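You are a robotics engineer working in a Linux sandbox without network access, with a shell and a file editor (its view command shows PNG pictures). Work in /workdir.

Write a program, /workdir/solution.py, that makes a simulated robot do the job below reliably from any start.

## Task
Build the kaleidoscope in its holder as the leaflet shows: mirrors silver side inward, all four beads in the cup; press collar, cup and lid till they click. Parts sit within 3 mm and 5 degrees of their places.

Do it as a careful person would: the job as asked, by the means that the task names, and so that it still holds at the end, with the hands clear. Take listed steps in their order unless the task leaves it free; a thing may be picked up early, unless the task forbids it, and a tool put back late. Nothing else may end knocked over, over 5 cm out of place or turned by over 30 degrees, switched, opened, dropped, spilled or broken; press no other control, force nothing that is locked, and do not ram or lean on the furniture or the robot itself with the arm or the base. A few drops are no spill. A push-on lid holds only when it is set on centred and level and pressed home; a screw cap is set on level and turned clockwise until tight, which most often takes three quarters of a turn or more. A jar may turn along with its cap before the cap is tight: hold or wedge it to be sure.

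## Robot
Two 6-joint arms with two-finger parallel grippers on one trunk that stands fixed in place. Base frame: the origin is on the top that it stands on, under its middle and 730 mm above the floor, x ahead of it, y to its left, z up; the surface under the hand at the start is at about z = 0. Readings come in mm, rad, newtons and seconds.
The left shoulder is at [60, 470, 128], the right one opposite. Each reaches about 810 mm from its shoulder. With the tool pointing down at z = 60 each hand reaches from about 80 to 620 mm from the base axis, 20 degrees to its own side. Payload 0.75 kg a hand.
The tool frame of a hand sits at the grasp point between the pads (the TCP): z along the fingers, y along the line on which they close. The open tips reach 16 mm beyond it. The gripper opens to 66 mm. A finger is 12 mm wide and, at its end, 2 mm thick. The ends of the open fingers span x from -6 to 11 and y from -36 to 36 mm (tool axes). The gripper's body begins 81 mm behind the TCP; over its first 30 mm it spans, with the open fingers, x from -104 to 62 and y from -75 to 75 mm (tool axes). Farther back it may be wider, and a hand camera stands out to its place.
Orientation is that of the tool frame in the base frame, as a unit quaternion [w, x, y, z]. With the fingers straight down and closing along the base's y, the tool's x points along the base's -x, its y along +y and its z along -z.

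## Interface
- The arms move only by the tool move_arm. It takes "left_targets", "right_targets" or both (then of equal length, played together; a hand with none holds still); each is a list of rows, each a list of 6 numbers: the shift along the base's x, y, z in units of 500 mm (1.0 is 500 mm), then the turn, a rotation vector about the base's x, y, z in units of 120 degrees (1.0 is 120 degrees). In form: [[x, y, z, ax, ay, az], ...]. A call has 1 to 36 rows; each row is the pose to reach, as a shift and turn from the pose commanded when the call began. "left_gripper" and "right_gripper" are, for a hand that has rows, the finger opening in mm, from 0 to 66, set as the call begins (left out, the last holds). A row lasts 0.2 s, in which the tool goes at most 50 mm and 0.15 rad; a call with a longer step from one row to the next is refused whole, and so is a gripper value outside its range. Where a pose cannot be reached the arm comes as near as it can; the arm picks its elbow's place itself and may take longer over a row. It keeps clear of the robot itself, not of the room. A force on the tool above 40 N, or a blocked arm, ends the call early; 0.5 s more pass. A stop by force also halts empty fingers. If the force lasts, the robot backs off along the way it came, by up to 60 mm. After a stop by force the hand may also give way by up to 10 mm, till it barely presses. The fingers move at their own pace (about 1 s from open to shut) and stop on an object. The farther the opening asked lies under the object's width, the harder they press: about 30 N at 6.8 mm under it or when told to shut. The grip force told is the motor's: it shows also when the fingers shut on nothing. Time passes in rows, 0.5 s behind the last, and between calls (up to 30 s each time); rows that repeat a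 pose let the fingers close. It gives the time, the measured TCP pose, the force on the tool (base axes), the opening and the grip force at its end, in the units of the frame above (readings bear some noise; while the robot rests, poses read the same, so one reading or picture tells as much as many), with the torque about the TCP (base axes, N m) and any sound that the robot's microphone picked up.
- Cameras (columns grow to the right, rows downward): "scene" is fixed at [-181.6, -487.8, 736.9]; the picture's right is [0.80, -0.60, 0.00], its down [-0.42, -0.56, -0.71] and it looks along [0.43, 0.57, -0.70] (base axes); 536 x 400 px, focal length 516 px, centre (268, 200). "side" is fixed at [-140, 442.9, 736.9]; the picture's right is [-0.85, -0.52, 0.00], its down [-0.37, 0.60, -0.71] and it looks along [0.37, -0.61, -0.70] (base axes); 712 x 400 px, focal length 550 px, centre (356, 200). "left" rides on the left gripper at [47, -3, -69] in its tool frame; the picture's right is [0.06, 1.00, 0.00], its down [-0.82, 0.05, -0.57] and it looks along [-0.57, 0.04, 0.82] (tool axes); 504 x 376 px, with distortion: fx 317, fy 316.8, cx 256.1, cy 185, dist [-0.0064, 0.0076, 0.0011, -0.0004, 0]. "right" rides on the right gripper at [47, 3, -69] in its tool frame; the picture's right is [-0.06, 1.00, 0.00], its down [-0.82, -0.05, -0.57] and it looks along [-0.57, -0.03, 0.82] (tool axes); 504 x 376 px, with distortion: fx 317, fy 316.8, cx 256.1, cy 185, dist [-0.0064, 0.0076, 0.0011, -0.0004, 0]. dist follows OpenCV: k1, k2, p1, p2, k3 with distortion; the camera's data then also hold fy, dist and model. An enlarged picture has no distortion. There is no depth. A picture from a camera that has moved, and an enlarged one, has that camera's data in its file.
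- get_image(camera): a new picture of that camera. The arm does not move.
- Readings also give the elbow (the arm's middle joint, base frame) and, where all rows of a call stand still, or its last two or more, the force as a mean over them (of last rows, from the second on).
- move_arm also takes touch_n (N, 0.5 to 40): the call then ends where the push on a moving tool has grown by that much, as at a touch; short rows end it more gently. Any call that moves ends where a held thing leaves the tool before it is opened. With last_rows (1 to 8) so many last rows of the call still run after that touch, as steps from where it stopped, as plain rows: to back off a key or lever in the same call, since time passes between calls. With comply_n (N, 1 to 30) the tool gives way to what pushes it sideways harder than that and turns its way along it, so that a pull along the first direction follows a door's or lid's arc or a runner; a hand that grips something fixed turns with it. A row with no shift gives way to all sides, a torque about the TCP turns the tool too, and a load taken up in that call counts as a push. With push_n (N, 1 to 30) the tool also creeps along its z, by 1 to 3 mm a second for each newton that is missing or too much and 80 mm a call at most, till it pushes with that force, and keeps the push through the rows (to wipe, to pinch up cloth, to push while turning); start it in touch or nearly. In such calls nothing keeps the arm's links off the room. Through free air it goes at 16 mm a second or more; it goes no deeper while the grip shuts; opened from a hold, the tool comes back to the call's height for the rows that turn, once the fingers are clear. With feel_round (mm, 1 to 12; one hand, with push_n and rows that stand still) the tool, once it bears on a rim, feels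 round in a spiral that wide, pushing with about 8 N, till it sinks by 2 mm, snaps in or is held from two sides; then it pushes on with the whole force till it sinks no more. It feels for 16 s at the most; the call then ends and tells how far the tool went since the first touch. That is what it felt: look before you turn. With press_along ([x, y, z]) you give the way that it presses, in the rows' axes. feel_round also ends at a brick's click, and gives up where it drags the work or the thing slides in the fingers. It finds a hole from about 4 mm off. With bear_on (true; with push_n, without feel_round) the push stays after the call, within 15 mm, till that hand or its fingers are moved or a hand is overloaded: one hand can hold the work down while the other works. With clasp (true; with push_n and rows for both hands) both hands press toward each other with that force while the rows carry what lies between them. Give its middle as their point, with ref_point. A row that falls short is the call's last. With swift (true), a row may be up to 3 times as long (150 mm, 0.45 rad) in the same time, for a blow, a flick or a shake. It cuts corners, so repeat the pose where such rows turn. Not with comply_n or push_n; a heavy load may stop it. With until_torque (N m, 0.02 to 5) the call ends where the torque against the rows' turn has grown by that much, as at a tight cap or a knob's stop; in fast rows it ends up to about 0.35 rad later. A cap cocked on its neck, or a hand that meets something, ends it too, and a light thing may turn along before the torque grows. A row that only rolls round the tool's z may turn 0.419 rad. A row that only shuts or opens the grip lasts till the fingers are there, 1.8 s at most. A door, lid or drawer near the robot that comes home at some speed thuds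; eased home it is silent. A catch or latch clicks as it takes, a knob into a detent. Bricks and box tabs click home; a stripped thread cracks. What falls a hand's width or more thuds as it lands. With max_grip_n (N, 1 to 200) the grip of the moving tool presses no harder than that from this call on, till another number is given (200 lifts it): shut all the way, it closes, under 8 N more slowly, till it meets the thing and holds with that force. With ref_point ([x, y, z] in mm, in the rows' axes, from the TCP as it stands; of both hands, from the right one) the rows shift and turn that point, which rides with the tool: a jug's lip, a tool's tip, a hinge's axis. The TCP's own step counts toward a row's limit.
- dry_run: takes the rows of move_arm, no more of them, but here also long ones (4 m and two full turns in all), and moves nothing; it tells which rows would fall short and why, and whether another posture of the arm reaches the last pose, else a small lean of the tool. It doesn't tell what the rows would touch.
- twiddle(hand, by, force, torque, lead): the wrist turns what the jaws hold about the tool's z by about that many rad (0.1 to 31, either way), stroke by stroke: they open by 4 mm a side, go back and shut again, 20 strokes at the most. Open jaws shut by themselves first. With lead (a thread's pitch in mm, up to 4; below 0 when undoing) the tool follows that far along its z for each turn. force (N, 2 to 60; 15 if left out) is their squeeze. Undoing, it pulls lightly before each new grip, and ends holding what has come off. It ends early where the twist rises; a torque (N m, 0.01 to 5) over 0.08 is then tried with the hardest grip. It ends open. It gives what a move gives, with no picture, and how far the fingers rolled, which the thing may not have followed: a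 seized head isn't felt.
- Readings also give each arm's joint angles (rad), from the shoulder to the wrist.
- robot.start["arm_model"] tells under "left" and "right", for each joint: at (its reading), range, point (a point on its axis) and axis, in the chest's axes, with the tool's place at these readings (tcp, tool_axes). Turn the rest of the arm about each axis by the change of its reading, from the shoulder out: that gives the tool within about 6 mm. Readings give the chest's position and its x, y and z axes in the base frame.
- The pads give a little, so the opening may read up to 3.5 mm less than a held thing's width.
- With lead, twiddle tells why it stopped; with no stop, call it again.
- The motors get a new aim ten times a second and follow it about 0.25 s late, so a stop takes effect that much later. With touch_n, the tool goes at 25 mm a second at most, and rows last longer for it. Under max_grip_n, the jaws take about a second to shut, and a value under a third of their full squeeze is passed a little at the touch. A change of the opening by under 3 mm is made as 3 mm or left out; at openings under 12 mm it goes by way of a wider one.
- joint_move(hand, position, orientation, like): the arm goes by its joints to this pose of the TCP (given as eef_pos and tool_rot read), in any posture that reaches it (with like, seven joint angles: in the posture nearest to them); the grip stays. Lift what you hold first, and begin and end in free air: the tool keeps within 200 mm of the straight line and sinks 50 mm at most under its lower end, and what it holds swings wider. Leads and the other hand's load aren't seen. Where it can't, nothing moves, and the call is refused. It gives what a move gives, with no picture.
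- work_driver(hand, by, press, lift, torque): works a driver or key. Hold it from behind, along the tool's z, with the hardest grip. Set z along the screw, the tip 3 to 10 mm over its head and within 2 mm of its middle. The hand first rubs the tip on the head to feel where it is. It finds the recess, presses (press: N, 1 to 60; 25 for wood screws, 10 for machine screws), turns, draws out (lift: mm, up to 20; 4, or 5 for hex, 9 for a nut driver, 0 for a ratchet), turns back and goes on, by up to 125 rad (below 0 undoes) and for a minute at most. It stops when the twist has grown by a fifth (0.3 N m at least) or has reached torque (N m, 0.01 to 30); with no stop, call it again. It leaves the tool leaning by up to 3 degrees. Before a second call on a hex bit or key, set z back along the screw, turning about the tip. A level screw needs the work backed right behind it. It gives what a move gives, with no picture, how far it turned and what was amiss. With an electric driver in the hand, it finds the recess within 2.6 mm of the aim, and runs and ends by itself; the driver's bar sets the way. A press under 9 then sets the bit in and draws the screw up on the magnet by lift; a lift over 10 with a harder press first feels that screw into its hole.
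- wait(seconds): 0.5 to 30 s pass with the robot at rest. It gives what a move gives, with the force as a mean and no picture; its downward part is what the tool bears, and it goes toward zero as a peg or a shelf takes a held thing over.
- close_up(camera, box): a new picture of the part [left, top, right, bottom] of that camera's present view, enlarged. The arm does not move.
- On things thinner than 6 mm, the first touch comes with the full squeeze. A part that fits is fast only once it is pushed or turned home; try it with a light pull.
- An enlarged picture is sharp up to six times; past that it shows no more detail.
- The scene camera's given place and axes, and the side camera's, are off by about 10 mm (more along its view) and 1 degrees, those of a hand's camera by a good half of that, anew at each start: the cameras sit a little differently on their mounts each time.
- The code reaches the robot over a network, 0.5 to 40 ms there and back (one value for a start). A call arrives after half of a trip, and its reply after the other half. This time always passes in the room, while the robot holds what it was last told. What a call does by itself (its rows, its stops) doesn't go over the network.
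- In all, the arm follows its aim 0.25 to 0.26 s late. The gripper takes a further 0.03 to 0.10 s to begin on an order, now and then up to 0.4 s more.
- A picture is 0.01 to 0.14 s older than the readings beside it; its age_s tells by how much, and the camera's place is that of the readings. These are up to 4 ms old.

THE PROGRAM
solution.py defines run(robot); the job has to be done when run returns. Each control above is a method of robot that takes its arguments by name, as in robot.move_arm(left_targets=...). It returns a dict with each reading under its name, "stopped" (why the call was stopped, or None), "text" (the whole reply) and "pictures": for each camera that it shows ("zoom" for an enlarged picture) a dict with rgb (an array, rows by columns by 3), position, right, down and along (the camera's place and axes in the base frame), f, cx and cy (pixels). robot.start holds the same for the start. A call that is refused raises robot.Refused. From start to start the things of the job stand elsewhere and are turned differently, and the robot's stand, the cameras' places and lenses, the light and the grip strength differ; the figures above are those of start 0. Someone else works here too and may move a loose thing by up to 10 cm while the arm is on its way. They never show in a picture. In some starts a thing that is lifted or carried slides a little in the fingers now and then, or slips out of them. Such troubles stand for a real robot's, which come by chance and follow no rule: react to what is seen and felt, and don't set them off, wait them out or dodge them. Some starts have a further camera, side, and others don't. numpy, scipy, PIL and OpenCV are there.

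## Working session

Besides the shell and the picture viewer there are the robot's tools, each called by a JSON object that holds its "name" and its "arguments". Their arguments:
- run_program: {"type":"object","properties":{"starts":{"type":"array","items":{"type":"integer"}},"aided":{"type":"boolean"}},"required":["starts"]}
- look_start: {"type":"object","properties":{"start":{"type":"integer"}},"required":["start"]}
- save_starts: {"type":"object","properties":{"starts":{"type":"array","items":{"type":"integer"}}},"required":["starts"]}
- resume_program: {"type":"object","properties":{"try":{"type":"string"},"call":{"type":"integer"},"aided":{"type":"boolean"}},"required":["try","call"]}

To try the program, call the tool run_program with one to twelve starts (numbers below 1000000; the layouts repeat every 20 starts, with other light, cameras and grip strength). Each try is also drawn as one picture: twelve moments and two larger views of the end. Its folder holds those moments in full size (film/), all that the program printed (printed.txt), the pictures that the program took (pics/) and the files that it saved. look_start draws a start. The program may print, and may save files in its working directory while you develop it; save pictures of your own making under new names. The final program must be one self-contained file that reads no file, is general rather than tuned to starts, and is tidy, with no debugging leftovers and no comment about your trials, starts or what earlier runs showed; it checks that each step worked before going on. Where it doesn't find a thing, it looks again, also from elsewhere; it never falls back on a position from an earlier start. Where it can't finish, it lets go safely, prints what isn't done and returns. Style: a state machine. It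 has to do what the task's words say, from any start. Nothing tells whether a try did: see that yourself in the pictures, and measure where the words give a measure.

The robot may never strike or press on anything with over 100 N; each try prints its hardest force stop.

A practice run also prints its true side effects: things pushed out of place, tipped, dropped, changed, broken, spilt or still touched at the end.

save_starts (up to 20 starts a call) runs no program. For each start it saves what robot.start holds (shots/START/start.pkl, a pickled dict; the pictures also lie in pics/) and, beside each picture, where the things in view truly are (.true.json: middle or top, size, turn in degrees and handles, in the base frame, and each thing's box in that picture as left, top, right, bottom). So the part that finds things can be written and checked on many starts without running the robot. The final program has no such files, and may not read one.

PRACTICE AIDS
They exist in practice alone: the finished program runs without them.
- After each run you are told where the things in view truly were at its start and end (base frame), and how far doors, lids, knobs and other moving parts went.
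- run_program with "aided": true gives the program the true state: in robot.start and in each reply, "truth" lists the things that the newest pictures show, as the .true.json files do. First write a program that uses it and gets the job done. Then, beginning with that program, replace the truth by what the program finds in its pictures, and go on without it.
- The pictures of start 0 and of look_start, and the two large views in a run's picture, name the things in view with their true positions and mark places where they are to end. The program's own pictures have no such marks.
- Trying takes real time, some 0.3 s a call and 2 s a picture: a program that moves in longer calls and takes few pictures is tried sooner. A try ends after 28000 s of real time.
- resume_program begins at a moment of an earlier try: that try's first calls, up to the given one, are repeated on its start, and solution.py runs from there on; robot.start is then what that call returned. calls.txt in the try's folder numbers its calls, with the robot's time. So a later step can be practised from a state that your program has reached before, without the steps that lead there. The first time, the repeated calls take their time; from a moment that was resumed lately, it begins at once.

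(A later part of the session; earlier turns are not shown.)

{"name": "run_program", "arguments": {"starts": [100,101,102,103,104,105,106,107,108,109], "aided": true}}

```text
start 100: the program ran to its end; ended at 51 s after 28 calls; force stops 0; side effects: none; picture: runs/008_start100/film.png
truly, at the start (base frame, mm): mirror strip middle [213.0, 185.0, 63.0], turned -90.0 degrees; mirror strip middle [213.0, 125.0, 63.0], turned -90.0 degrees; mirror strip middle [213.0, 65.0, 63.0], turned -90.0 degrees; faceted bead middle [128.0, -31.0, 20.0], turned -48.0 degrees; faceted bead middle [258.0, -59.0, 20.0], turned -7.0 degrees; faceted bead middle [88.0, -155.0, 20.0], turned 77.0 degrees; faceted bead middle [163.0, -249.0, 8.0], turned 132.0 degrees; tube collar middle [280.0, 82.0, 26.0], turned -156.0 degrees; bead cup middle [204.0, -131.0, 27.0], turned -166.0 degrees; frosted lid middle [240.0, -237.0, 16.0], turned -55.0 degrees; kaleidoscope leaflet middle [475.0, -20.0, 133.0], turned -94.0 degrees; kaleidoscope tube middle [183.0, -10.0, 58.0], turned -90.0 degrees; kit board middle [163.0, -10.0, 19.0], turned -90.0 degrees; teal painting smock middle [399.0, -367.0, 24.0], its own corners (two of the hem, then the upper outer ends) [[412.0, -271.0, 5.0], [487.0, -453.0, 3.0], [423.0, -410.0, 8.0], [344.0, -373.0, 3.0]], the middle of its top edge [465.0, -343.0, 1.0], 20% lying open; yellow painted t-shirt middle [396.0, 359.0, 32.0], its own corners (two of the hem, then the upper outer ends) [[317.0, 355.0, 1.0], [389.0, 363.0, 1.0], [445.0, 261.0, 1.0], [341.0, 436.0, 1.0]], the middle of its top edge [480.0, 337.0, 5.0], 20% lying open
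truly, at the end (base frame, mm): mirror strip middle [213.0, 185.0, 63.0], turned -90.0 degrees; mirror strip middle [213.0, 125.0, 63.0], turned -90.0 degrees; mirror strip middle [213.0, 65.0, 63.0], turned -90.0 degrees; faceted bead middle [128.0, -31.0, 20.0], turned -48.0 degrees; faceted bead middle [258.0, -59.0, 20.0], turned -7.0 degrees; faceted bead middle [88.0, -155.0, 20.0], turned 77.0 degrees; faceted bead middle [163.0, -249.0, 8.0], turned 132.0 degrees; tube collar middle [280.0, 82.0, 26.0], turned -156.0 degrees; bead cup middle [204.0, -131.0, 27.0], turned -166.0 degrees; frosted lid middle [240.0, -237.0, 16.0], turned -55.0 degrees; yellow painted t-shirt middle [396.0, 359.0, 32.0], its own corners (two of the hem, then the upper outer ends) [[317.0, 355.0, 1.0], [389.0, 363.0, 1.0], [445.0, 261.0, 1.0], [341.0, 436.0, 1.0]], the middle of its top edge [480.0, 337.0, 5.0], 20% lying open; teal painting smock middle [399.0, -367.0, 24.0], its own corners (two of the hem, then the upper outer ends) [[412.0, -271.0, 5.0], [487.0, -453.0, 3.0], [423.0, -410.0, 8.0], [344.0, -373.0, 3.0]], the middle of its top edge [465.0, -343.0, 1.0], 20% lying open; kaleidoscope tube middle [183.0, -10.0, 58.0], turned -90.0 degrees
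mount [-4.97  3.9   1.67] 174 1.0
[(470, 0.89, 30.9), (352, 0.77, 0.9), (266, 0.81, 1.6), (418, 0.89, 2.5), (377, 0.9, 1.2)]
mount [1.91 0.42 7.58] 168 1.0
[(505, 0.85, 38.4), (437, 0.79, 4.2), (290, 0.9, 1.6), (367, 0.89, 3.5), (402, 0.92, 1.9)]

start 101: the program ran to its end; ended at 51 s after 28 calls; force stops 0; side effects: none; picture: runs/008_start101/film.png
truly, at the start (base frame, mm): mirror strip middle [213.0, 235.0, 63.0], turned -90.0 degrees; mirror strip middle [213.0, 175.0, 63.0], turned -90.0 degrees; mirror strip middle [213.0, 115.0, 63.0], turned -90.0 degrees; faceted bead middle [109.0, 92.0, 20.0], turned -43.0 degrees; faceted bead middle [299.0, 20.0, 8.0], turned -112.0 degrees; faceted bead middle [160.0, -142.0, 20.0], turned 132.0 degrees; faceted bead middle [99.0, -62.0, 20.0], turned 87.0 degrees; tube collar middle [97.0, 249.0, 30.0], turned 144.0 degrees; bead cup middle [208.0, -55.0, 27.0], turned 90.0 degrees; frosted lid middle [227.0, -155.0, 18.0], turned 28.0 degrees; kaleidoscope leaflet middle [443.0, 43.0, 133.0], turned -96.0 degrees; kaleidoscope tube middle [183.0, 40.0, 58.0], turned -90.0 degrees; kit board middle [163.0, 40.0, 19.0], turned -90.0 degrees; yellow painted t-shirt middle [396.0, 409.0, 32.0], its own corners (two of the hem, then the upper outer ends) [[317.0, 405.0, 1.0], [389.0, 413.0, 1.0], [445.0, 311.0, 1.0], [341.0, 486.0, 1.0]], the middle of its top edge [480.0, 387.0, 5.0], 20% lying open; teal painting smock middle [399.0, -317.0, 24.0], its own corners (two of the hem, then the upper outer ends) [[412.0, -221.0, 5.0], [487.0, -403.0, 3.0], [423.0, -360.0, 8.0], [344.0, -323.0, 3.0]], the middle of its top edge [465.0, -293.0, 1.0], 20% lying open
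truly, at the end (base frame, mm): mirror strip middle [213.0, 235.0, 63.0], turned -90.0 degrees; mirror strip middle [213.0, 175.0, 63.0], turned -90.0 degrees; mirror strip middle [213.0, 115.0, 63.0], turned -90.0 degrees; faceted bead middle [109.0, 92.0, 20.0], turned -43.0 degrees; faceted bead middle [299.0, 20.0, 8.0], turned -112.0 degrees; faceted bead middle [160.0, -142.0, 20.0], turned 132.0 degrees; faceted bead middle [99.0, -62.0, 20.0], turned 87.0 degrees; tube collar middle [97.0, 249.0, 30.0], turned 144.0 degrees; bead cup middle [208.0, -55.0, 27.0], turned 90.0 degrees; frosted lid middle [227.0, -155.0, 18.0], turned 28.0 degrees; yellow painted t-shirt middle [396.0, 409.0, 32.0], its own corners (two of the hem, then the upper outer ends) [[317.0, 405.0, 1.0], [389.0, 413.0, 1.0], [445.0, 311.0, 1.0], [341.0, 486.0, 1.0]], the middle of its top edge [480.0, 387.0, 5.0], 20% lying open; teal painting smock middle [399.0, -317.0, 24.0], its own corners (two of the hem, then the upper outer ends) [[412.0, -221.0, 5.0], [487.0, -403.0, 3.0], [423.0, -360.0, 8.0], [344.0, -323.0, 3.0]], the middle of its top edge [465.0, -293.0, 1.0], 20% lying open; kaleidoscope tube middle [183.0, 40.0, 58.0], turned -90.0 degrees; kaleidoscope leaflet middle [443.0, 43.0, 133.0], turned -96.0 degrees; kit board middle [163.0, 40.0, 19.0], turned -90.0 degrees
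mount [-2.87 -1.1   9.11] 164 1.0
[(500, 0.89, 4.3), (355, 0.73, 5.2), (221, 0.9, 1.7), (386, 0.87, 3.0), (325, 0.86, 1.5)]
mount [-1.94 -0.31  1.42] 176 1.0
[(481, 0.89, 5.5), (453, 0.84, 2.3), (347, 0.97, 1.7), (503, 0.89, 1.1), (395, 0.89, 2.0)]

start 102: the program ran to its end; ended at 50 s after 28 calls; force stops 0; side effects: none; picture: runs/008_start102/film.png
truly, at the start (base frame, mm): mirror strip middle [213.0, 235.0, 63.0], turned -90.0 degrees; mirror strip middle [213.0, 175.0, 63.0], turned -90.0 degrees; mirror strip middle [213.0, 115.0, 63.0], turned -90.0 degrees; faceted bead middle [136.0, -55.0, 20.0], turned -2.0 degrees; faceted bead middle [211.0, -53.0, 20.0], turned -63.0 degrees; faceted bead middle [260.0, -159.0, 20.0], turned 56.0 degrees; faceted bead middle [249.0, 12.0, 20.0], turned 96.0 degrees; tube collar middle [151.0, 279.0, 28.0], turned -137.0 degrees; bead cup middle [78.0, 181.0, 27.0], turned 43.0 degrees; frosted lid middle [208.0, -143.0, 18.0], turned 90.0 degrees; teal painting smock middle [399.0, -317.0, 24.0], its own corners (two of the hem, then the upper outer ends) [[412.0, -221.0, 5.0], [487.0, -403.0, 3.0], [423.0, -360.0, 8.0], [344.0, -323.0, 3.0]], the middle of its top edge [465.0, -293.0, 1.0], 20% lying open; yellow painted t-shirt middle [396.0, 409.0, 32.0], its own corners (two of the hem, then the upper outer ends) [[317.0, 405.0, 1.0], [389.0, 413.0, 1.0], [445.0, 311.0, 1.0], [341.0, 486.0, 1.0]], the middle of its top edge [480.0, 387.0, 5.0], 20% lying open; kaleidoscope leaflet middle [434.0, 50.0, 133.0], turned -101.0 degrees; kaleidoscope tube middle [183.0, 40.0, 58.0], turned -90.0 degrees
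truly, at the end (base frame, mm): mirror strip middle [213.0, 235.0, 63.0], turned -90.0 degrees; mirror strip middle [213.0, 175.0, 63.0], turned -90.0 degrees; mirror strip middle [213.0, 115.0, 63.0], turned -90.0 degrees; faceted bead middle [136.0, -55.0, 20.0], turned -2.0 degrees; faceted bead middle [211.0, -53.0, 20.0], turned -63.0 degrees; faceted bead middle [260.0, -159.0, 20.0], turned 56.0 degrees; faceted bead middle [249.0, 12.0, 20.0], turned 96.0 degrees; tube collar middle [151.0, 279.0, 28.0], turned -137.0 degrees; bead cup middle [78.0, 181.0, 27.0], turned 43.0 degrees; frosted lid middle [208.0, -143.0, 18.0], turned 90.0 degrees; yellow painted t-shirt middle [396.0, 409.0, 32.0], its own corners (two of the hem, then the upper outer ends) [[317.0, 405.0, 1.0], [389.0, 413.0, 1.0], [445.0, 311.0, 1.0], [341.0, 486.0, 1.0]], the middle of its top edge [480.0, 387.0, 5.0], 20% lying open; teal painting smock middle [399.0, -317.0, 24.0], its own corners (two of the hem, then the upper outer ends) [[412.0, -221.0, 5.0], [487.0, -403.0, 3.0], [423.0, -360.0, 8.0], [344.0, -323.0, 3.0]], the middle of its top edge [465.0, -293.0, 1.0], 20% lying open; kaleidoscope leaflet middle [434.0, 50.0, 133.0], turned -101.0 degrees; kaleidoscope tube middle [183.0, 40.0, 58.0], turned -90.0 degrees; kit board middle [163.0, 40.0, 19.0], turned -90.0 degrees
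mount [-4.99 -5.07  3.16] 173 1.0
[(513, 0.88, 24.4), (385, 0.75, 3.0), (240, 0.88, 0.9), (358, 0.8, 3.0), (284, 0.83, 1.7)]
mount [-3.43  5.98 11.  ] 157 1.0
[(526, 0.89, 8.4), (463, 0.82, 4.3), (395, 0.97, 1.6), (489, 0.89, 1.7), (487, 0.94, 2.8)]

start 103: the program ran to its end; ended at 51 s after 28 calls; force stops 0; side effects: none; picture: runs/008_start103/film.png
truly, at the start (base frame, mm): mirror strip middle [213.0, 235.0, 63.0], turned -90.0 degrees; mirror strip middle [213.0, 175.0, 63.0], turned -90.0 degrees; mirror strip middle [213.0, 115.0, 63.0], turned -90.0 degrees; faceted bead middle [133.0, 110.0, 20.0], turned 32.0 degrees; faceted bead middle [251.0, 118.0, 20.0], turned -22.0 degrees; faceted bead middle [180.0, 105.0, 20.0], turned -38.0 degrees; faceted bead middle [133.0, -89.0, 20.0], turned 101.0 degrees; tube collar middle [99.0, 269.0, 30.0], turned 79.0 degrees; bead cup middle [252.0, -58.0, 27.0], turned 114.0 degrees; frosted lid middle [188.0, -181.0, 18.0], turned 172.0 degrees; kaleidoscope tube middle [183.0, 40.0, 58.0], turned -90.0 degrees; kaleidoscope leaflet middle [490.0, 4.0, 133.0], turned -89.0 degrees; kit board middle [163.0, 40.0, 19.0], turned -90.0 degrees; yellow painted t-shirt middle [396.0, 409.0, 32.0], its own corners (two of the hem, then the upper outer ends) [[317.0, 405.0, 1.0], [389.0, 413.0, 1.0], [445.0, 311.0, 1.0], [341.0, 486.0, 1.0]], the middle of its top edge [480.0, 387.0, 5.0], 20% lying open; teal painting smock middle [399.0, -317.0, 24.0], its own corners (two of the hem, then the upper outer ends) [[412.0, -221.0, 5.0], [487.0, -403.0, 3.0], [424.0, -360.0, 8.0], [344.0, -323.0, 3.0]], the middle of its top edge [465.0, -293.0, 1.0], 20% lying open
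truly, at the end (base frame, mm): mirror strip middle [213.0, 235.0, 63.0], turned -90.0 degrees; mirror strip middle [213.0, 175.0, 63.0], turned -90.0 degrees; mirror strip middle [213.0, 115.0, 63.0], turned -90.0 degrees; faceted bead middle [133.0, 110.0, 20.0], turned 32.0 degrees; faceted bead middle [251.0, 118.0, 20.0], turned -22.0 degrees; faceted bead middle [180.0, 105.0, 20.0], turned -38.0 degrees; faceted bead middle [133.0, -89.0, 20.0], turned 101.0 degrees; tube collar middle [99.0, 269.0, 30.0], turned 79.0 degrees; bead cup middle [252.0, -58.0, 27.0], turned 114.0 degrees; frosted lid middle [188.0, -181.0, 18.0], turned 172.0 degrees; yellow painted t-shirt middle [396.0, 409.0, 32.0], its own corners (two of the hem, then the upper outer ends) [[317.0, 405.0, 1.0], [389.0, 413.0, 1.0], [445.0, 311.0, 1.0], [341.0, 486.0, 1.0]], the middle of its top edge [480.0, 387.0, 5.0], 20% lying open; teal painting smock middle [399.0, -317.0, 24.0], its own corners (two of the hem, then the upper outer ends) [[412.0, -221.0, 5.0], [487.0, -403.0, 3.0], [424.0, -360.0, 8.0], [344.0, -323.0, 3.0]], the middle of its top edge [465.0, -293.0, 1.0], 20% lying open; kaleidoscope tube middle [183.0, 40.0, 58.0], turned -90.0 degrees; kit board middle [163.0, 40.0, 19.0], turned -90.0 degrees
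mount [ 7.16 -3.57 -5.47] 189 1.0
[(500, 0.86, 15.3), (315, 0.73, 1.1), (223, 0.88, 2.2), (347, 0.84, 3.8), (369, 0.89, 1.7)]
mount [-1.93 -6.24 -0.13] 178 1.0
[(492, 0.9, 15.1), (450, 0.82, 3.1), (347, 0.92, 0.5), (465, 0.87, 1.2), (377, 0.9, 2.5)]

start 104: the program ran to its end; ended at 49 s after 28 calls; force stops 0; side effects: none; picture: runs/008_start104/film.png
truly, at the start (base frame, mm): mirror strip middle [213.0, 235.0, 63.0], turned -90.0 degrees; mirror strip middle [213.0, 175.0, 63.0], turned -90.0 degrees; mirror strip middle [213.0, 115.0, 63.0], turned -90.0 degrees; faceted bead middle [86.0, 2.0, 20.0], turned -92.0 degrees; faceted bead middle [168.0, 238.0, 20.0], turned 79.0 degrees; faceted bead middle [195.0, -74.0, 20.0], turned -153.0 degrees; faceted bead middle [205.0, -112.0, 20.0], turned 163.0 degrees; tube collar middle [280.0, 216.0, 26.0], turned -83.0 degrees; bead cup middle [53.0, 183.0, 24.0], turned 110.0 degrees; frosted lid middle [198.0, -172.0, 18.0], turned 27.0 degrees; yellow painted t-shirt middle [396.0, 409.0, 32.0], its own corners (two of the hem, then the upper outer ends) [[317.0, 405.0, 1.0], [389.0, 413.0, 1.0], [445.0, 311.0, 1.0], [341.0, 486.0, 1.0]], the middle of its top edge [480.0, 387.0, 5.0], 20% lying open; teal painting smock middle [399.0, -317.0, 24.0], its own corners (two of the hem, then the upper outer ends) [[412.0, -221.0, 5.0], [487.0, -403.0, 3.0], [423.0, -360.0, 8.0], [344.0, -323.0, 3.0]], the middle of its top edge [465.0, -293.0, 1.0], 20% lying open; kaleidoscope leaflet middle [459.0, 24.0, 133.0], turned -95.0 degrees
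truly, at the end (base frame, mm): mirror strip middle [213.0, 235.0, 63.0], turned -90.0 degrees; mirror strip middle [213.0, 175.0, 63.0], turned -90.0 degrees; mirror strip middle [213.0, 115.0, 63.0], turned -90.0 degrees; faceted bead middle [86.0, 2.0, 20.0], turned -92.0 degrees; faceted bead middle [168.0, 238.0, 20.0], turned 79.0 degrees; faceted bead middle [195.0, -74.0, 20.0], turned -153.0 degrees; faceted bead middle [205.0, -112.0, 20.0], turned 163.0 degrees; tube collar middle [280.0, 216.0, 26.0], turned -83.0 degrees; bead cup middle [53.0, 183.0, 24.0], turned 110.0 degrees; frosted lid middle [198.0, -172.0, 18.0], turned 27.0 degrees; yellow painted t-shirt middle [396.0, 409.0, 32.0], its own corners (two of the hem, then the upper outer ends) [[317.0, 405.0, 1.0], [389.0, 413.0, 1.0], [445.0, 311.0, 1.0], [341.0, 486.0, 1.0]], the middle of its top edge [480.0, 387.0, 5.0], 20% lying open; teal painting smock middle [399.0, -317.0, 24.0], its own corners (two of the hem, then the upper outer ends) [[412.0, -221.0, 5.0], [487.0, -403.0, 3.0], [423.0, -360.0, 8.0], [344.0, -323.0, 3.0]], the middle of its top edge [465.0, -293.0, 1.0], 20% lying open; kaleidoscope tube middle [183.0, 40.0, 58.0], turned -90.0 degrees; kit board middle [163.0, 40.0, 19.0], turned -90.0 degrees; kaleidoscope leaflet middle [459.0, 24.0, 133.0], turned -95.0 degrees
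mount [ 3.26 -4.5  -6.07] 186 1.0
[(540, 0.92, 15.7), (409, 0.85, 0.8), (244, 0.95, 1.0), (408, 0.89, 3.1), (322, 0.93, 1.9)]
mount [-1.32 -5.63  3.81] 174 1.0
[(502, 0.87, 17.4), (484, 0.88, 3.1), (328, 0.93, 1.2), (519, 0.89, 0.6), (381, 0.9, 2.5)]

start 105: the program ran to its end; ended at 51 s after 28 calls; force stops 0; side effects: none; picture: runs/008_start105/film.png
truly, at the start (base frame, mm): mirror strip middle [213.0, 235.0, 63.0], turned -90.0 degrees; mirror strip middle [213.0, 175.0, 63.0], turned -90.0 degrees; mirror strip middle [213.0, 115.0, 63.0], turned -90.0 degrees; faceted bead middle [138.0, 123.0, 20.0], turned -123.0 degrees; faceted bead middle [78.0, -135.0, 20.0], turned -176.0 degrees; faceted bead middle [202.0, -90.0, 20.0], turned 67.0 degrees; faceted bead middle [151.0, -138.0, 20.0], turned -55.0 degrees; tube collar middle [157.0, 284.0, 26.0], turned -147.0 degrees; bead cup middle [272.0, 5.0, 24.0], turned 70.0 degrees; frosted lid middle [242.0, -148.0, 18.0], turned 75.0 degrees; kaleidoscope leaflet middle [454.0, 52.0, 133.0], turned -98.0 degrees; kaleidoscope tube middle [183.0, 40.0, 58.0], turned -90.0 degrees; yellow painted t-shirt middle [396.0, 409.0, 32.0], its own corners (two of the hem, then the upper outer ends) [[317.0, 405.0, 1.0], [389.0, 413.0, 1.0], [445.0, 311.0, 1.0], [341.0, 486.0, 1.0]], the middle of its top edge [480.0, 387.0, 5.0], 20% lying open; teal painting smock middle [399.0, -317.0, 24.0], its own corners (two of the hem, then the upper outer ends) [[412.0, -221.0, 5.0], [487.0, -403.0, 3.0], [424.0, -360.0, 8.0], [344.0, -323.0, 3.0]], the middle of its top edge [465.0, -293.0, 1.0], 20% lying open; kit board middle [163.0, 40.0, 19.0], turned -90.0 degrees
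truly, at the end (base frame, mm): mirror strip middle [213.0, 235.0, 63.0], turned -90.0 degrees; mirror strip middle [213.0, 175.0, 63.0], turned -90.0 degrees; mirror strip middle [213.0, 115.0, 63.0], turned -90.0 degrees; faceted bead middle [138.0, 123.0, 20.0], turned -123.0 degrees; faceted bead middle [78.0, -135.0, 20.0], turned -176.0 degrees; faceted bead middle [202.0, -90.0, 20.0], turned 67.0 degrees; faceted bead middle [151.0, -138.0, 20.0], turned -55.0 degrees; tube collar middle [157.0, 284.0, 26.0], turned -147.0 degrees; bead cup middle [272.0, 5.0, 24.0], turned 70.0 degrees; frosted lid middle [242.0, -148.0, 18.0], turned 75.0 degrees; yellow painted t-shirt middle [396.0, 409.0, 32.0], its own corners (two of the hem, then the upper outer ends) [[317.0, 405.0, 1.0], [389.0, 413.0, 1.0], [445.0, 311.0, 1.0], [341.0, 486.0, 1.0]], the middle of its top edge [480.0, 387.0, 5.0], 20% lying open; teal painting smock middle [399.0, -317.0, 24.0], its own corners (two of the hem, then the upper outer ends) [[412.0, -221.0, 5.0], [487.0, -403.0, 3.0], [424.0, -360.0, 8.0], [344.0, -323.0, 3.0]], the middle of its top edge [465.0, -293.0, 1.0], 20% lying open; kaleidoscope leaflet middle [454.0, 52.0, 133.0], turned -98.0 degrees; kaleidoscope tube middle [183.0, 40.0, 58.0], turned -90.0 degrees; kit board middle [163.0, 40.0, 19.0], turned -90.0 degrees
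mount [-2.35  4.14 -0.02] 179 1.0
[(526, 0.89, 10.9), (373, 0.78, 1.6), (228, 0.91, 0.7), (414, 0.88, 2.9), (310, 0.87, 1.2)]
mount [ 9.98  0.99 -9.93] 190 1.0
[(514, 0.86, 5.3), (402, 0.82, 3.3), (298, 0.9, 0.7), (460, 0.9, 1.7), (391, 0.89, 1.2)]

start 106: the program ran to its end; ended at 52 s after 28 calls; force stops 0; side effects: none; picture: runs/008_start106/film.png
truly, at the start (base frame, mm): mirror strip middle [213.0, 235.0, 63.0], turned -90.0 degrees; mirror strip middle [213.0, 175.0, 63.0], turned -90.0 degrees; mirror strip middle [213.0, 115.0, 63.0], turned -90.0 degrees; faceted bead middle [150.0, 90.0, 20.0], turned -168.0 degrees; faceted bead middle [76.0, -181.0, 20.0], turned 13.0 degrees; faceted bead middle [64.0, 140.0, 20.0], turned 77.0 degrees; faceted bead middle [182.0, -67.0, 20.0], turned 5.0 degrees; tube collar middle [114.0, 200.0, 30.0], turned 10.0 degrees; bead cup middle [275.0, 91.0, 23.0], turned -145.0 degrees; frosted lid middle [208.0, -143.0, 18.0], turned 90.0 degrees; kaleidoscope tube middle [183.0, 40.0, 58.0], turned -90.0 degrees; kaleidoscope leaflet middle [498.0, 34.0, 133.0], turned -91.0 degrees; kit board middle [163.0, 40.0, 19.0], turned -90.0 degrees; yellow painted t-shirt middle [396.0, 409.0, 32.0], its own corners (two of the hem, then the upper outer ends) [[317.0, 405.0, 1.0], [389.0, 413.0, 1.0], [445.0, 311.0, 1.0], [341.0, 486.0, 1.0]], the middle of its top edge [480.0, 387.0, 5.0], 20% lying open; teal painting smock middle [399.0, -317.0, 24.0], its own corners (two of the hem, then the upper outer ends) [[412.0, -221.0, 5.0], [487.0, -403.0, 3.0], [424.0, -360.0, 8.0], [344.0, -323.0, 3.0]], the middle of its top edge [465.0, -293.0, 1.0], 20% lying open
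truly, at the end (base frame, mm): mirror strip middle [213.0, 235.0, 63.0], turned -90.0 degrees; mirror strip middle [213.0, 175.0, 63.0], turned -90.0 degrees; mirror strip middle [213.0, 115.0, 63.0], turned -90.0 degrees; faceted bead middle [150.0, 90.0, 20.0], turned -168.0 degrees; faceted bead middle [76.0, -181.0, 20.0], turned 13.0 degrees; faceted bead middle [64.0, 140.0, 20.0], turned 77.0 degrees; faceted bead middle [182.0, -67.0, 20.0], turned 5.0 degrees; tube collar middle [114.0, 200.0, 30.0], turned 10.0 degrees; bead cup middle [275.0, 91.0, 23.0], turned -145.0 degrees; frosted lid middle [208.0, -143.0, 18.0], turned 90.0 degrees; yellow painted t-shirt middle [396.0, 409.0, 32.0], its own corners (two of the hem, then the upper outer ends) [[317.0, 405.0, 1.0], [389.0, 413.0, 1.0], [445.0, 311.0, 1.0], [341.0, 486.0, 1.0]], the middle of its top edge [480.0, 387.0, 5.0], 20% lying open; teal painting smock middle [399.0, -317.0, 24.0], its own corners (two of the hem, then the upper outer ends) [[412.0, -221.0, 5.0], [487.0, -403.0, 3.0], [424.0, -360.0, 8.0], [344.0, -323.0, 3.0]], the middle of its top edge [465.0, -293.0, 1.0], 20% lying open; kaleidoscope tube middle [183.0, 40.0, 58.0], turned -90.0 degrees; kit board middle [163.0, 40.0, 19.0], turned -90.0 degrees
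mount [-1.06  3.49 -7.49] 186 1.0
[(573, 0.91, 33.8), (452, 0.87, 6.1), (277, 0.92, 0.8), (397, 0.83, 0.9), (308, 0.93, 1.2)]
mount [-0.74 -1.97 -2.57] 180 0.994475138121547
[(466, 0.89, 22.6), (478, 0.9, 4.0), (352, 0.98, 0.9), (478, 0.91, 1.3), (404, 0.95, 1.9)]

start 107: the program ran to its end; ended at 52 s after 28 calls; force stops 0; side effects: none; picture: runs/008_start107/film.png
truly, at the start (base frame, mm): mirror strip middle [213.0, 235.0, 63.0], turned -90.0 degrees; mirror strip middle [213.0, 175.0, 63.0], turned -90.0 degrees; mirror strip middle [213.0, 115.0, 63.0], turned -90.0 degrees; faceted bead middle [158.0, -46.0, 20.0], turned 168.0 degrees; faceted bead middle [214.0, -110.0, 20.0], turned 62.0 degrees; faceted bead middle [243.0, 11.0, 20.0], turned -5.0 degrees; faceted bead middle [250.0, -118.0, 20.0], turned 149.0 degrees; tube collar middle [151.0, 139.0, 30.0], turned -103.0 degrees; bead cup middle [228.0, -55.0, 27.0], turned 110.0 degrees; frosted lid middle [242.0, -189.0, 15.0], turned -142.0 degrees; kaleidoscope leaflet middle [465.0, 23.0, 133.0], turned -84.0 degrees; kaleidoscope tube middle [183.0, 40.0, 58.0], turned -90.0 degrees; kit board middle [163.0, 40.0, 19.0], turned -90.0 degrees; teal painting smock middle [399.0, -317.0, 24.0], its own corners (two of the hem, then the upper outer ends) [[412.0, -221.0, 5.0], [487.0, -403.0, 3.0], [424.0, -360.0, 8.0], [344.0, -323.0, 3.0]], the middle of its top edge [465.0, -293.0, 1.0], 20% lying open; yellow painted t-shirt middle [396.0, 409.0, 32.0], its own corners (two of the hem, then the upper outer ends) [[317.0, 405.0, 1.0], [389.0, 413.0, 1.0], [445.0, 311.0, 1.0], [341.0, 486.0, 1.0]], the middle of its top edge [480.0, 387.0, 5.0], 20% lying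 open
truly, at the end (base frame, mm): mirror strip middle [213.0, 235.0, 63.0], turned -90.0 degrees; mirror strip middle [213.0, 175.0, 63.0], turned -90.0 degrees; mirror strip middle [213.0, 115.0, 63.0], turned -90.0 degrees; faceted bead middle [158.0, -46.0, 20.0], turned 168.0 degrees; faceted bead middle [214.0, -110.0, 20.0], turned 62.0 degrees; faceted bead middle [243.0, 11.0, 20.0], turned -5.0 degrees; faceted bead middle [250.0, -118.0, 20.0], turned 149.0 degrees; tube collar middle [151.0, 139.0, 30.0], turned -103.0 degrees; bead cup middle [228.0, -55.0, 27.0], turned 110.0 degrees; frosted lid middle [242.0, -189.0, 15.0], turned -142.0 degrees; yellow painted t-shirt middle [396.0, 409.0, 32.0], its own corners (two of the hem, then the upper outer ends) [[317.0, 405.0, 1.0], [389.0, 413.0, 1.0], [445.0, 311.0, 1.0], [341.0, 486.0, 1.0]], the middle of its top edge [480.0, 387.0, 5.0], 20% lying open; teal painting smock middle [399.0, -317.0, 24.0], its own corners (two of the hem, then the upper outer ends) [[412.0, -221.0, 5.0], [487.0, -403.0, 3.0], [424.0, -360.0, 8.0], [344.0, -323.0, 3.0]], the middle of its top edge [465.0, -293.0, 1.0], 20% lying open; kaleidoscope tube middle [183.0, 40.0, 58.0], turned -90.0 degrees; kit board middle [163.0, 40.0, 19.0], turned -90.0 degrees; kaleidoscope leaflet middle [465.0, 23.0, 133.0], turned -84.0 degrees
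mount [ 2.85 -6.22  4.49] 175 1.0
[(519, 0.9, 9.2), (417, 0.83, 3.8), (237, 0.9, 0.4), (353, 0.84, 3.6), (357, 0.93, 2.1)]
mount [ 3.61 -2.86 -1.46] 184 1.0
[(462, 0.85, 10.0), (404, 0.8, 1.8), (324, 0.88, 1.2), (446, 0.82, 0.8), (411, 0.87, 1.6)]

start 108: the program ran to its end; ended at 51 s after 28 calls; force stops 0; side effects: none; picture: runs/008_start108/film.png
truly, at the start (base frame, mm): mirror strip middle [213.0, 235.0, 63.0], turned -90.0 degrees; mirror strip middle [213.0, 175.0, 63.0], turned -90.0 degrees; mirror strip middle [213.0, 115.0, 63.0], turned -90.0 degrees; faceted bead middle [96.0, 94.0, 20.0], turned 49.0 degrees; faceted bead middle [64.0, -155.0, 20.0], turned -165.0 degrees; faceted bead middle [177.0, 149.0, 20.0], turned -116.0 degrees; faceted bead middle [136.0, -116.0, 20.0], turned -103.0 degrees; tube collar middle [95.0, 250.0, 30.0], turned -45.0 degrees; bead cup middle [208.0, -55.0, 27.0], turned 90.0 degrees; frosted lid middle [243.0, -159.0, 18.0], turned -162.0 degrees; kaleidoscope leaflet middle [441.0, 25.0, 133.0], turned -88.0 degrees; kaleidoscope tube middle [183.0, 40.0, 58.0], turned -90.0 degrees; kit board middle [163.0, 40.0, 19.0], turned -90.0 degrees; yellow painted t-shirt middle [396.0, 409.0, 32.0], its own corners (two of the hem, then the upper outer ends) [[317.0, 405.0, 1.0], [389.0, 413.0, 1.0], [445.0, 311.0, 1.0], [341.0, 486.0, 1.0]], the middle of its top edge [480.0, 387.0, 5.0], 20% lying open; teal painting smock middle [399.0, -317.0, 24.0], its own corners (two of the hem, then the upper outer ends) [[412.0, -221.0, 5.0], [487.0, -403.0, 3.0], [423.0, -360.0, 8.0], [344.0, -323.0, 3.0]], the middle of its top edge [465.0, -293.0, 1.0], 20% lying open
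truly, at the end (base frame, mm): mirror strip middle [213.0, 235.0, 63.0], turned -90.0 degrees; mirror strip middle [213.0, 175.0, 63.0], turned -90.0 degrees; mirror strip middle [213.0, 115.0, 63.0], turned -90.0 degrees; faceted bead middle [96.0, 94.0, 20.0], turned 49.0 degrees; faceted bead middle [64.0, -155.0, 20.0], turned -165.0 degrees; faceted bead middle [177.0, 149.0, 20.0], turned -116.0 degrees; faceted bead middle [136.0, -116.0, 20.0], turned -103.0 degrees; tube collar middle [95.0, 250.0, 30.0], turned -45.0 degrees; bead cup middle [208.0, -55.0, 27.0], turned 90.0 degrees; frosted lid middle [243.0, -159.0, 18.0], turned -162.0 degrees; yellow painted t-shirt middle [396.0, 409.0, 32.0], its own corners (two of the hem, then the upper outer ends) [[317.0, 405.0, 1.0], [389.0, 413.0, 1.0], [445.0, 311.0, 1.0], [341.0, 486.0, 1.0]], the middle of its top edge [480.0, 387.0, 5.0], 20% lying open; teal painting smock middle [399.0, -317.0, 24.0], its own corners (two of the hem, then the upper outer ends) [[412.0, -221.0, 5.0], [487.0, -403.0, 3.0], [423.0, -360.0, 8.0], [344.0, -323.0, 3.0]], the middle of its top edge [465.0, -293.0, 1.0], 20% lying open; kaleidoscope tube middle [183.0, 40.0, 58.0], turned -90.0 degrees; kaleidoscope leaflet middle [441.0, 25.0, 133.0], turned -88.0 degrees; kit board middle [163.0, 40.0, 19.0], turned -90.0 degrees
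mount [ 4.47 -4.38  0.6 ] 182 1.0
[(509, 0.88, 23.4), (346, 0.75, 6.7), (189, 0.85, 2.1), (286, 0.86, 4.5), (386, 0.92, 2.8)]
mount [-7.86 -0.08  6.06] 167 1.0
[(481, 0.89, 23.4), (466, 0.82, 7.6), (335, 0.9, 1.2), (515, 0.9, 1.7), (400, 0.88, 1.9)]

start 109: the program ran to its end; ended at 49 s after 28 calls; force stops 0; side effects: none; picture: runs/008_start109/film.png
truly, at the start (base frame, mm): mirror strip middle [213.0, 185.0, 63.0], turned -90.0 degrees; mirror strip middle [213.0, 125.0, 63.0], turned -90.0 degrees; mirror strip middle [213.0, 65.0, 63.0], turned -90.0 degrees; faceted bead middle [147.0, -71.0, 20.0], turned 154.0 degrees; faceted bead middle [130.0, 192.0, 20.0], turned -43.0 degrees; faceted bead middle [237.0, -157.0, 20.0], turned -129.0 degrees; faceted bead middle [182.0, 85.0, 20.0], turned 63.0 degrees; tube collar middle [277.0, 98.0, 26.0], turned 140.0 degrees; bead cup middle [275.0, -48.0, 23.0], turned 113.0 degrees; frosted lid middle [250.0, -223.0, 17.0], turned -26.0 degrees; yellow painted t-shirt middle [396.0, 359.0, 32.0], its own corners (two of the hem, then the upper outer ends) [[317.0, 355.0, 1.0], [389.0, 363.0, 1.0], [445.0, 261.0, 1.0], [341.0, 436.0, 1.0]], the middle of its top edge [480.0, 337.0, 5.0], 20% lying open; teal painting smock middle [399.0, -367.0, 24.0], its own corners (two of the hem, then the upper outer ends) [[412.0, -271.0, 5.0], [487.0, -453.0, 3.0], [423.0, -410.0, 8.0], [344.0, -373.0, 3.0]], the middle of its top edge [465.0, -343.0, 1.0], 20% lying open; kaleidoscope tube middle [183.0, -10.0, 58.0], turned -90.0 degrees
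truly, at the end (base frame, mm): mirror strip middle [213.0, 185.0, 63.0], turned -90.0 degrees; mirror strip middle [213.0, 125.0, 63.0], turned -90.0 degrees; mirror strip middle [213.0, 65.0, 63.0], turned -90.0 degrees; faceted bead middle [147.0, -71.0, 20.0], turned 154.0 degrees; faceted bead middle [130.0, 192.0, 20.0], turned -43.0 degrees; faceted bead middle [237.0, -157.0, 20.0], turned -129.0 degrees; faceted bead middle [182.0, 85.0, 20.0], turned 63.0 degrees; tube collar middle [277.0, 98.0, 26.0], turned 140.0 degrees; bead cup middle [275.0, -48.0, 23.0], turned 113.0 degrees; frosted lid middle [250.0, -223.0, 17.0], turned -26.0 degrees; yellow painted t-shirt middle [396.0, 359.0, 32.0], its own corners (two of the hem, then the upper outer ends) [[317.0, 355.0, 1.0], [389.0, 363.0, 1.0], [445.0, 261.0, 1.0], [341.0, 436.0, 1.0]], the middle of its top edge [480.0, 337.0, 5.0], 20% lying open; teal painting smock middle [399.0, -367.0, 24.0], its own corners (two of the hem, then the upper outer ends) [[412.0, -271.0, 5.0], [487.0, -453.0, 3.0], [423.0, -410.0, 8.0], [344.0, -373.0, 3.0]], the middle of its top edge [465.0, -343.0, 1.0], 20% lying open; kaleidoscope tube middle [183.0, -10.0, 58.0], turned -90.0 degrees
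mount [-4.22 -1.38 -0.57] 178 1.0
[(512, 0.86, 5.6), (391, 0.8, 3.4), (270, 0.86, 0.3), (387, 0.84, 2.9), (334, 0.89, 1.1)]
mount [ 0.87  7.13 -1.42] 181 1.0
[(444, 0.82, 14.2), (418, 0.76, 1.8), (314, 0.86, 1.1), (454, 0.84, 2.5), (403, 0.88, 2.0)]
```

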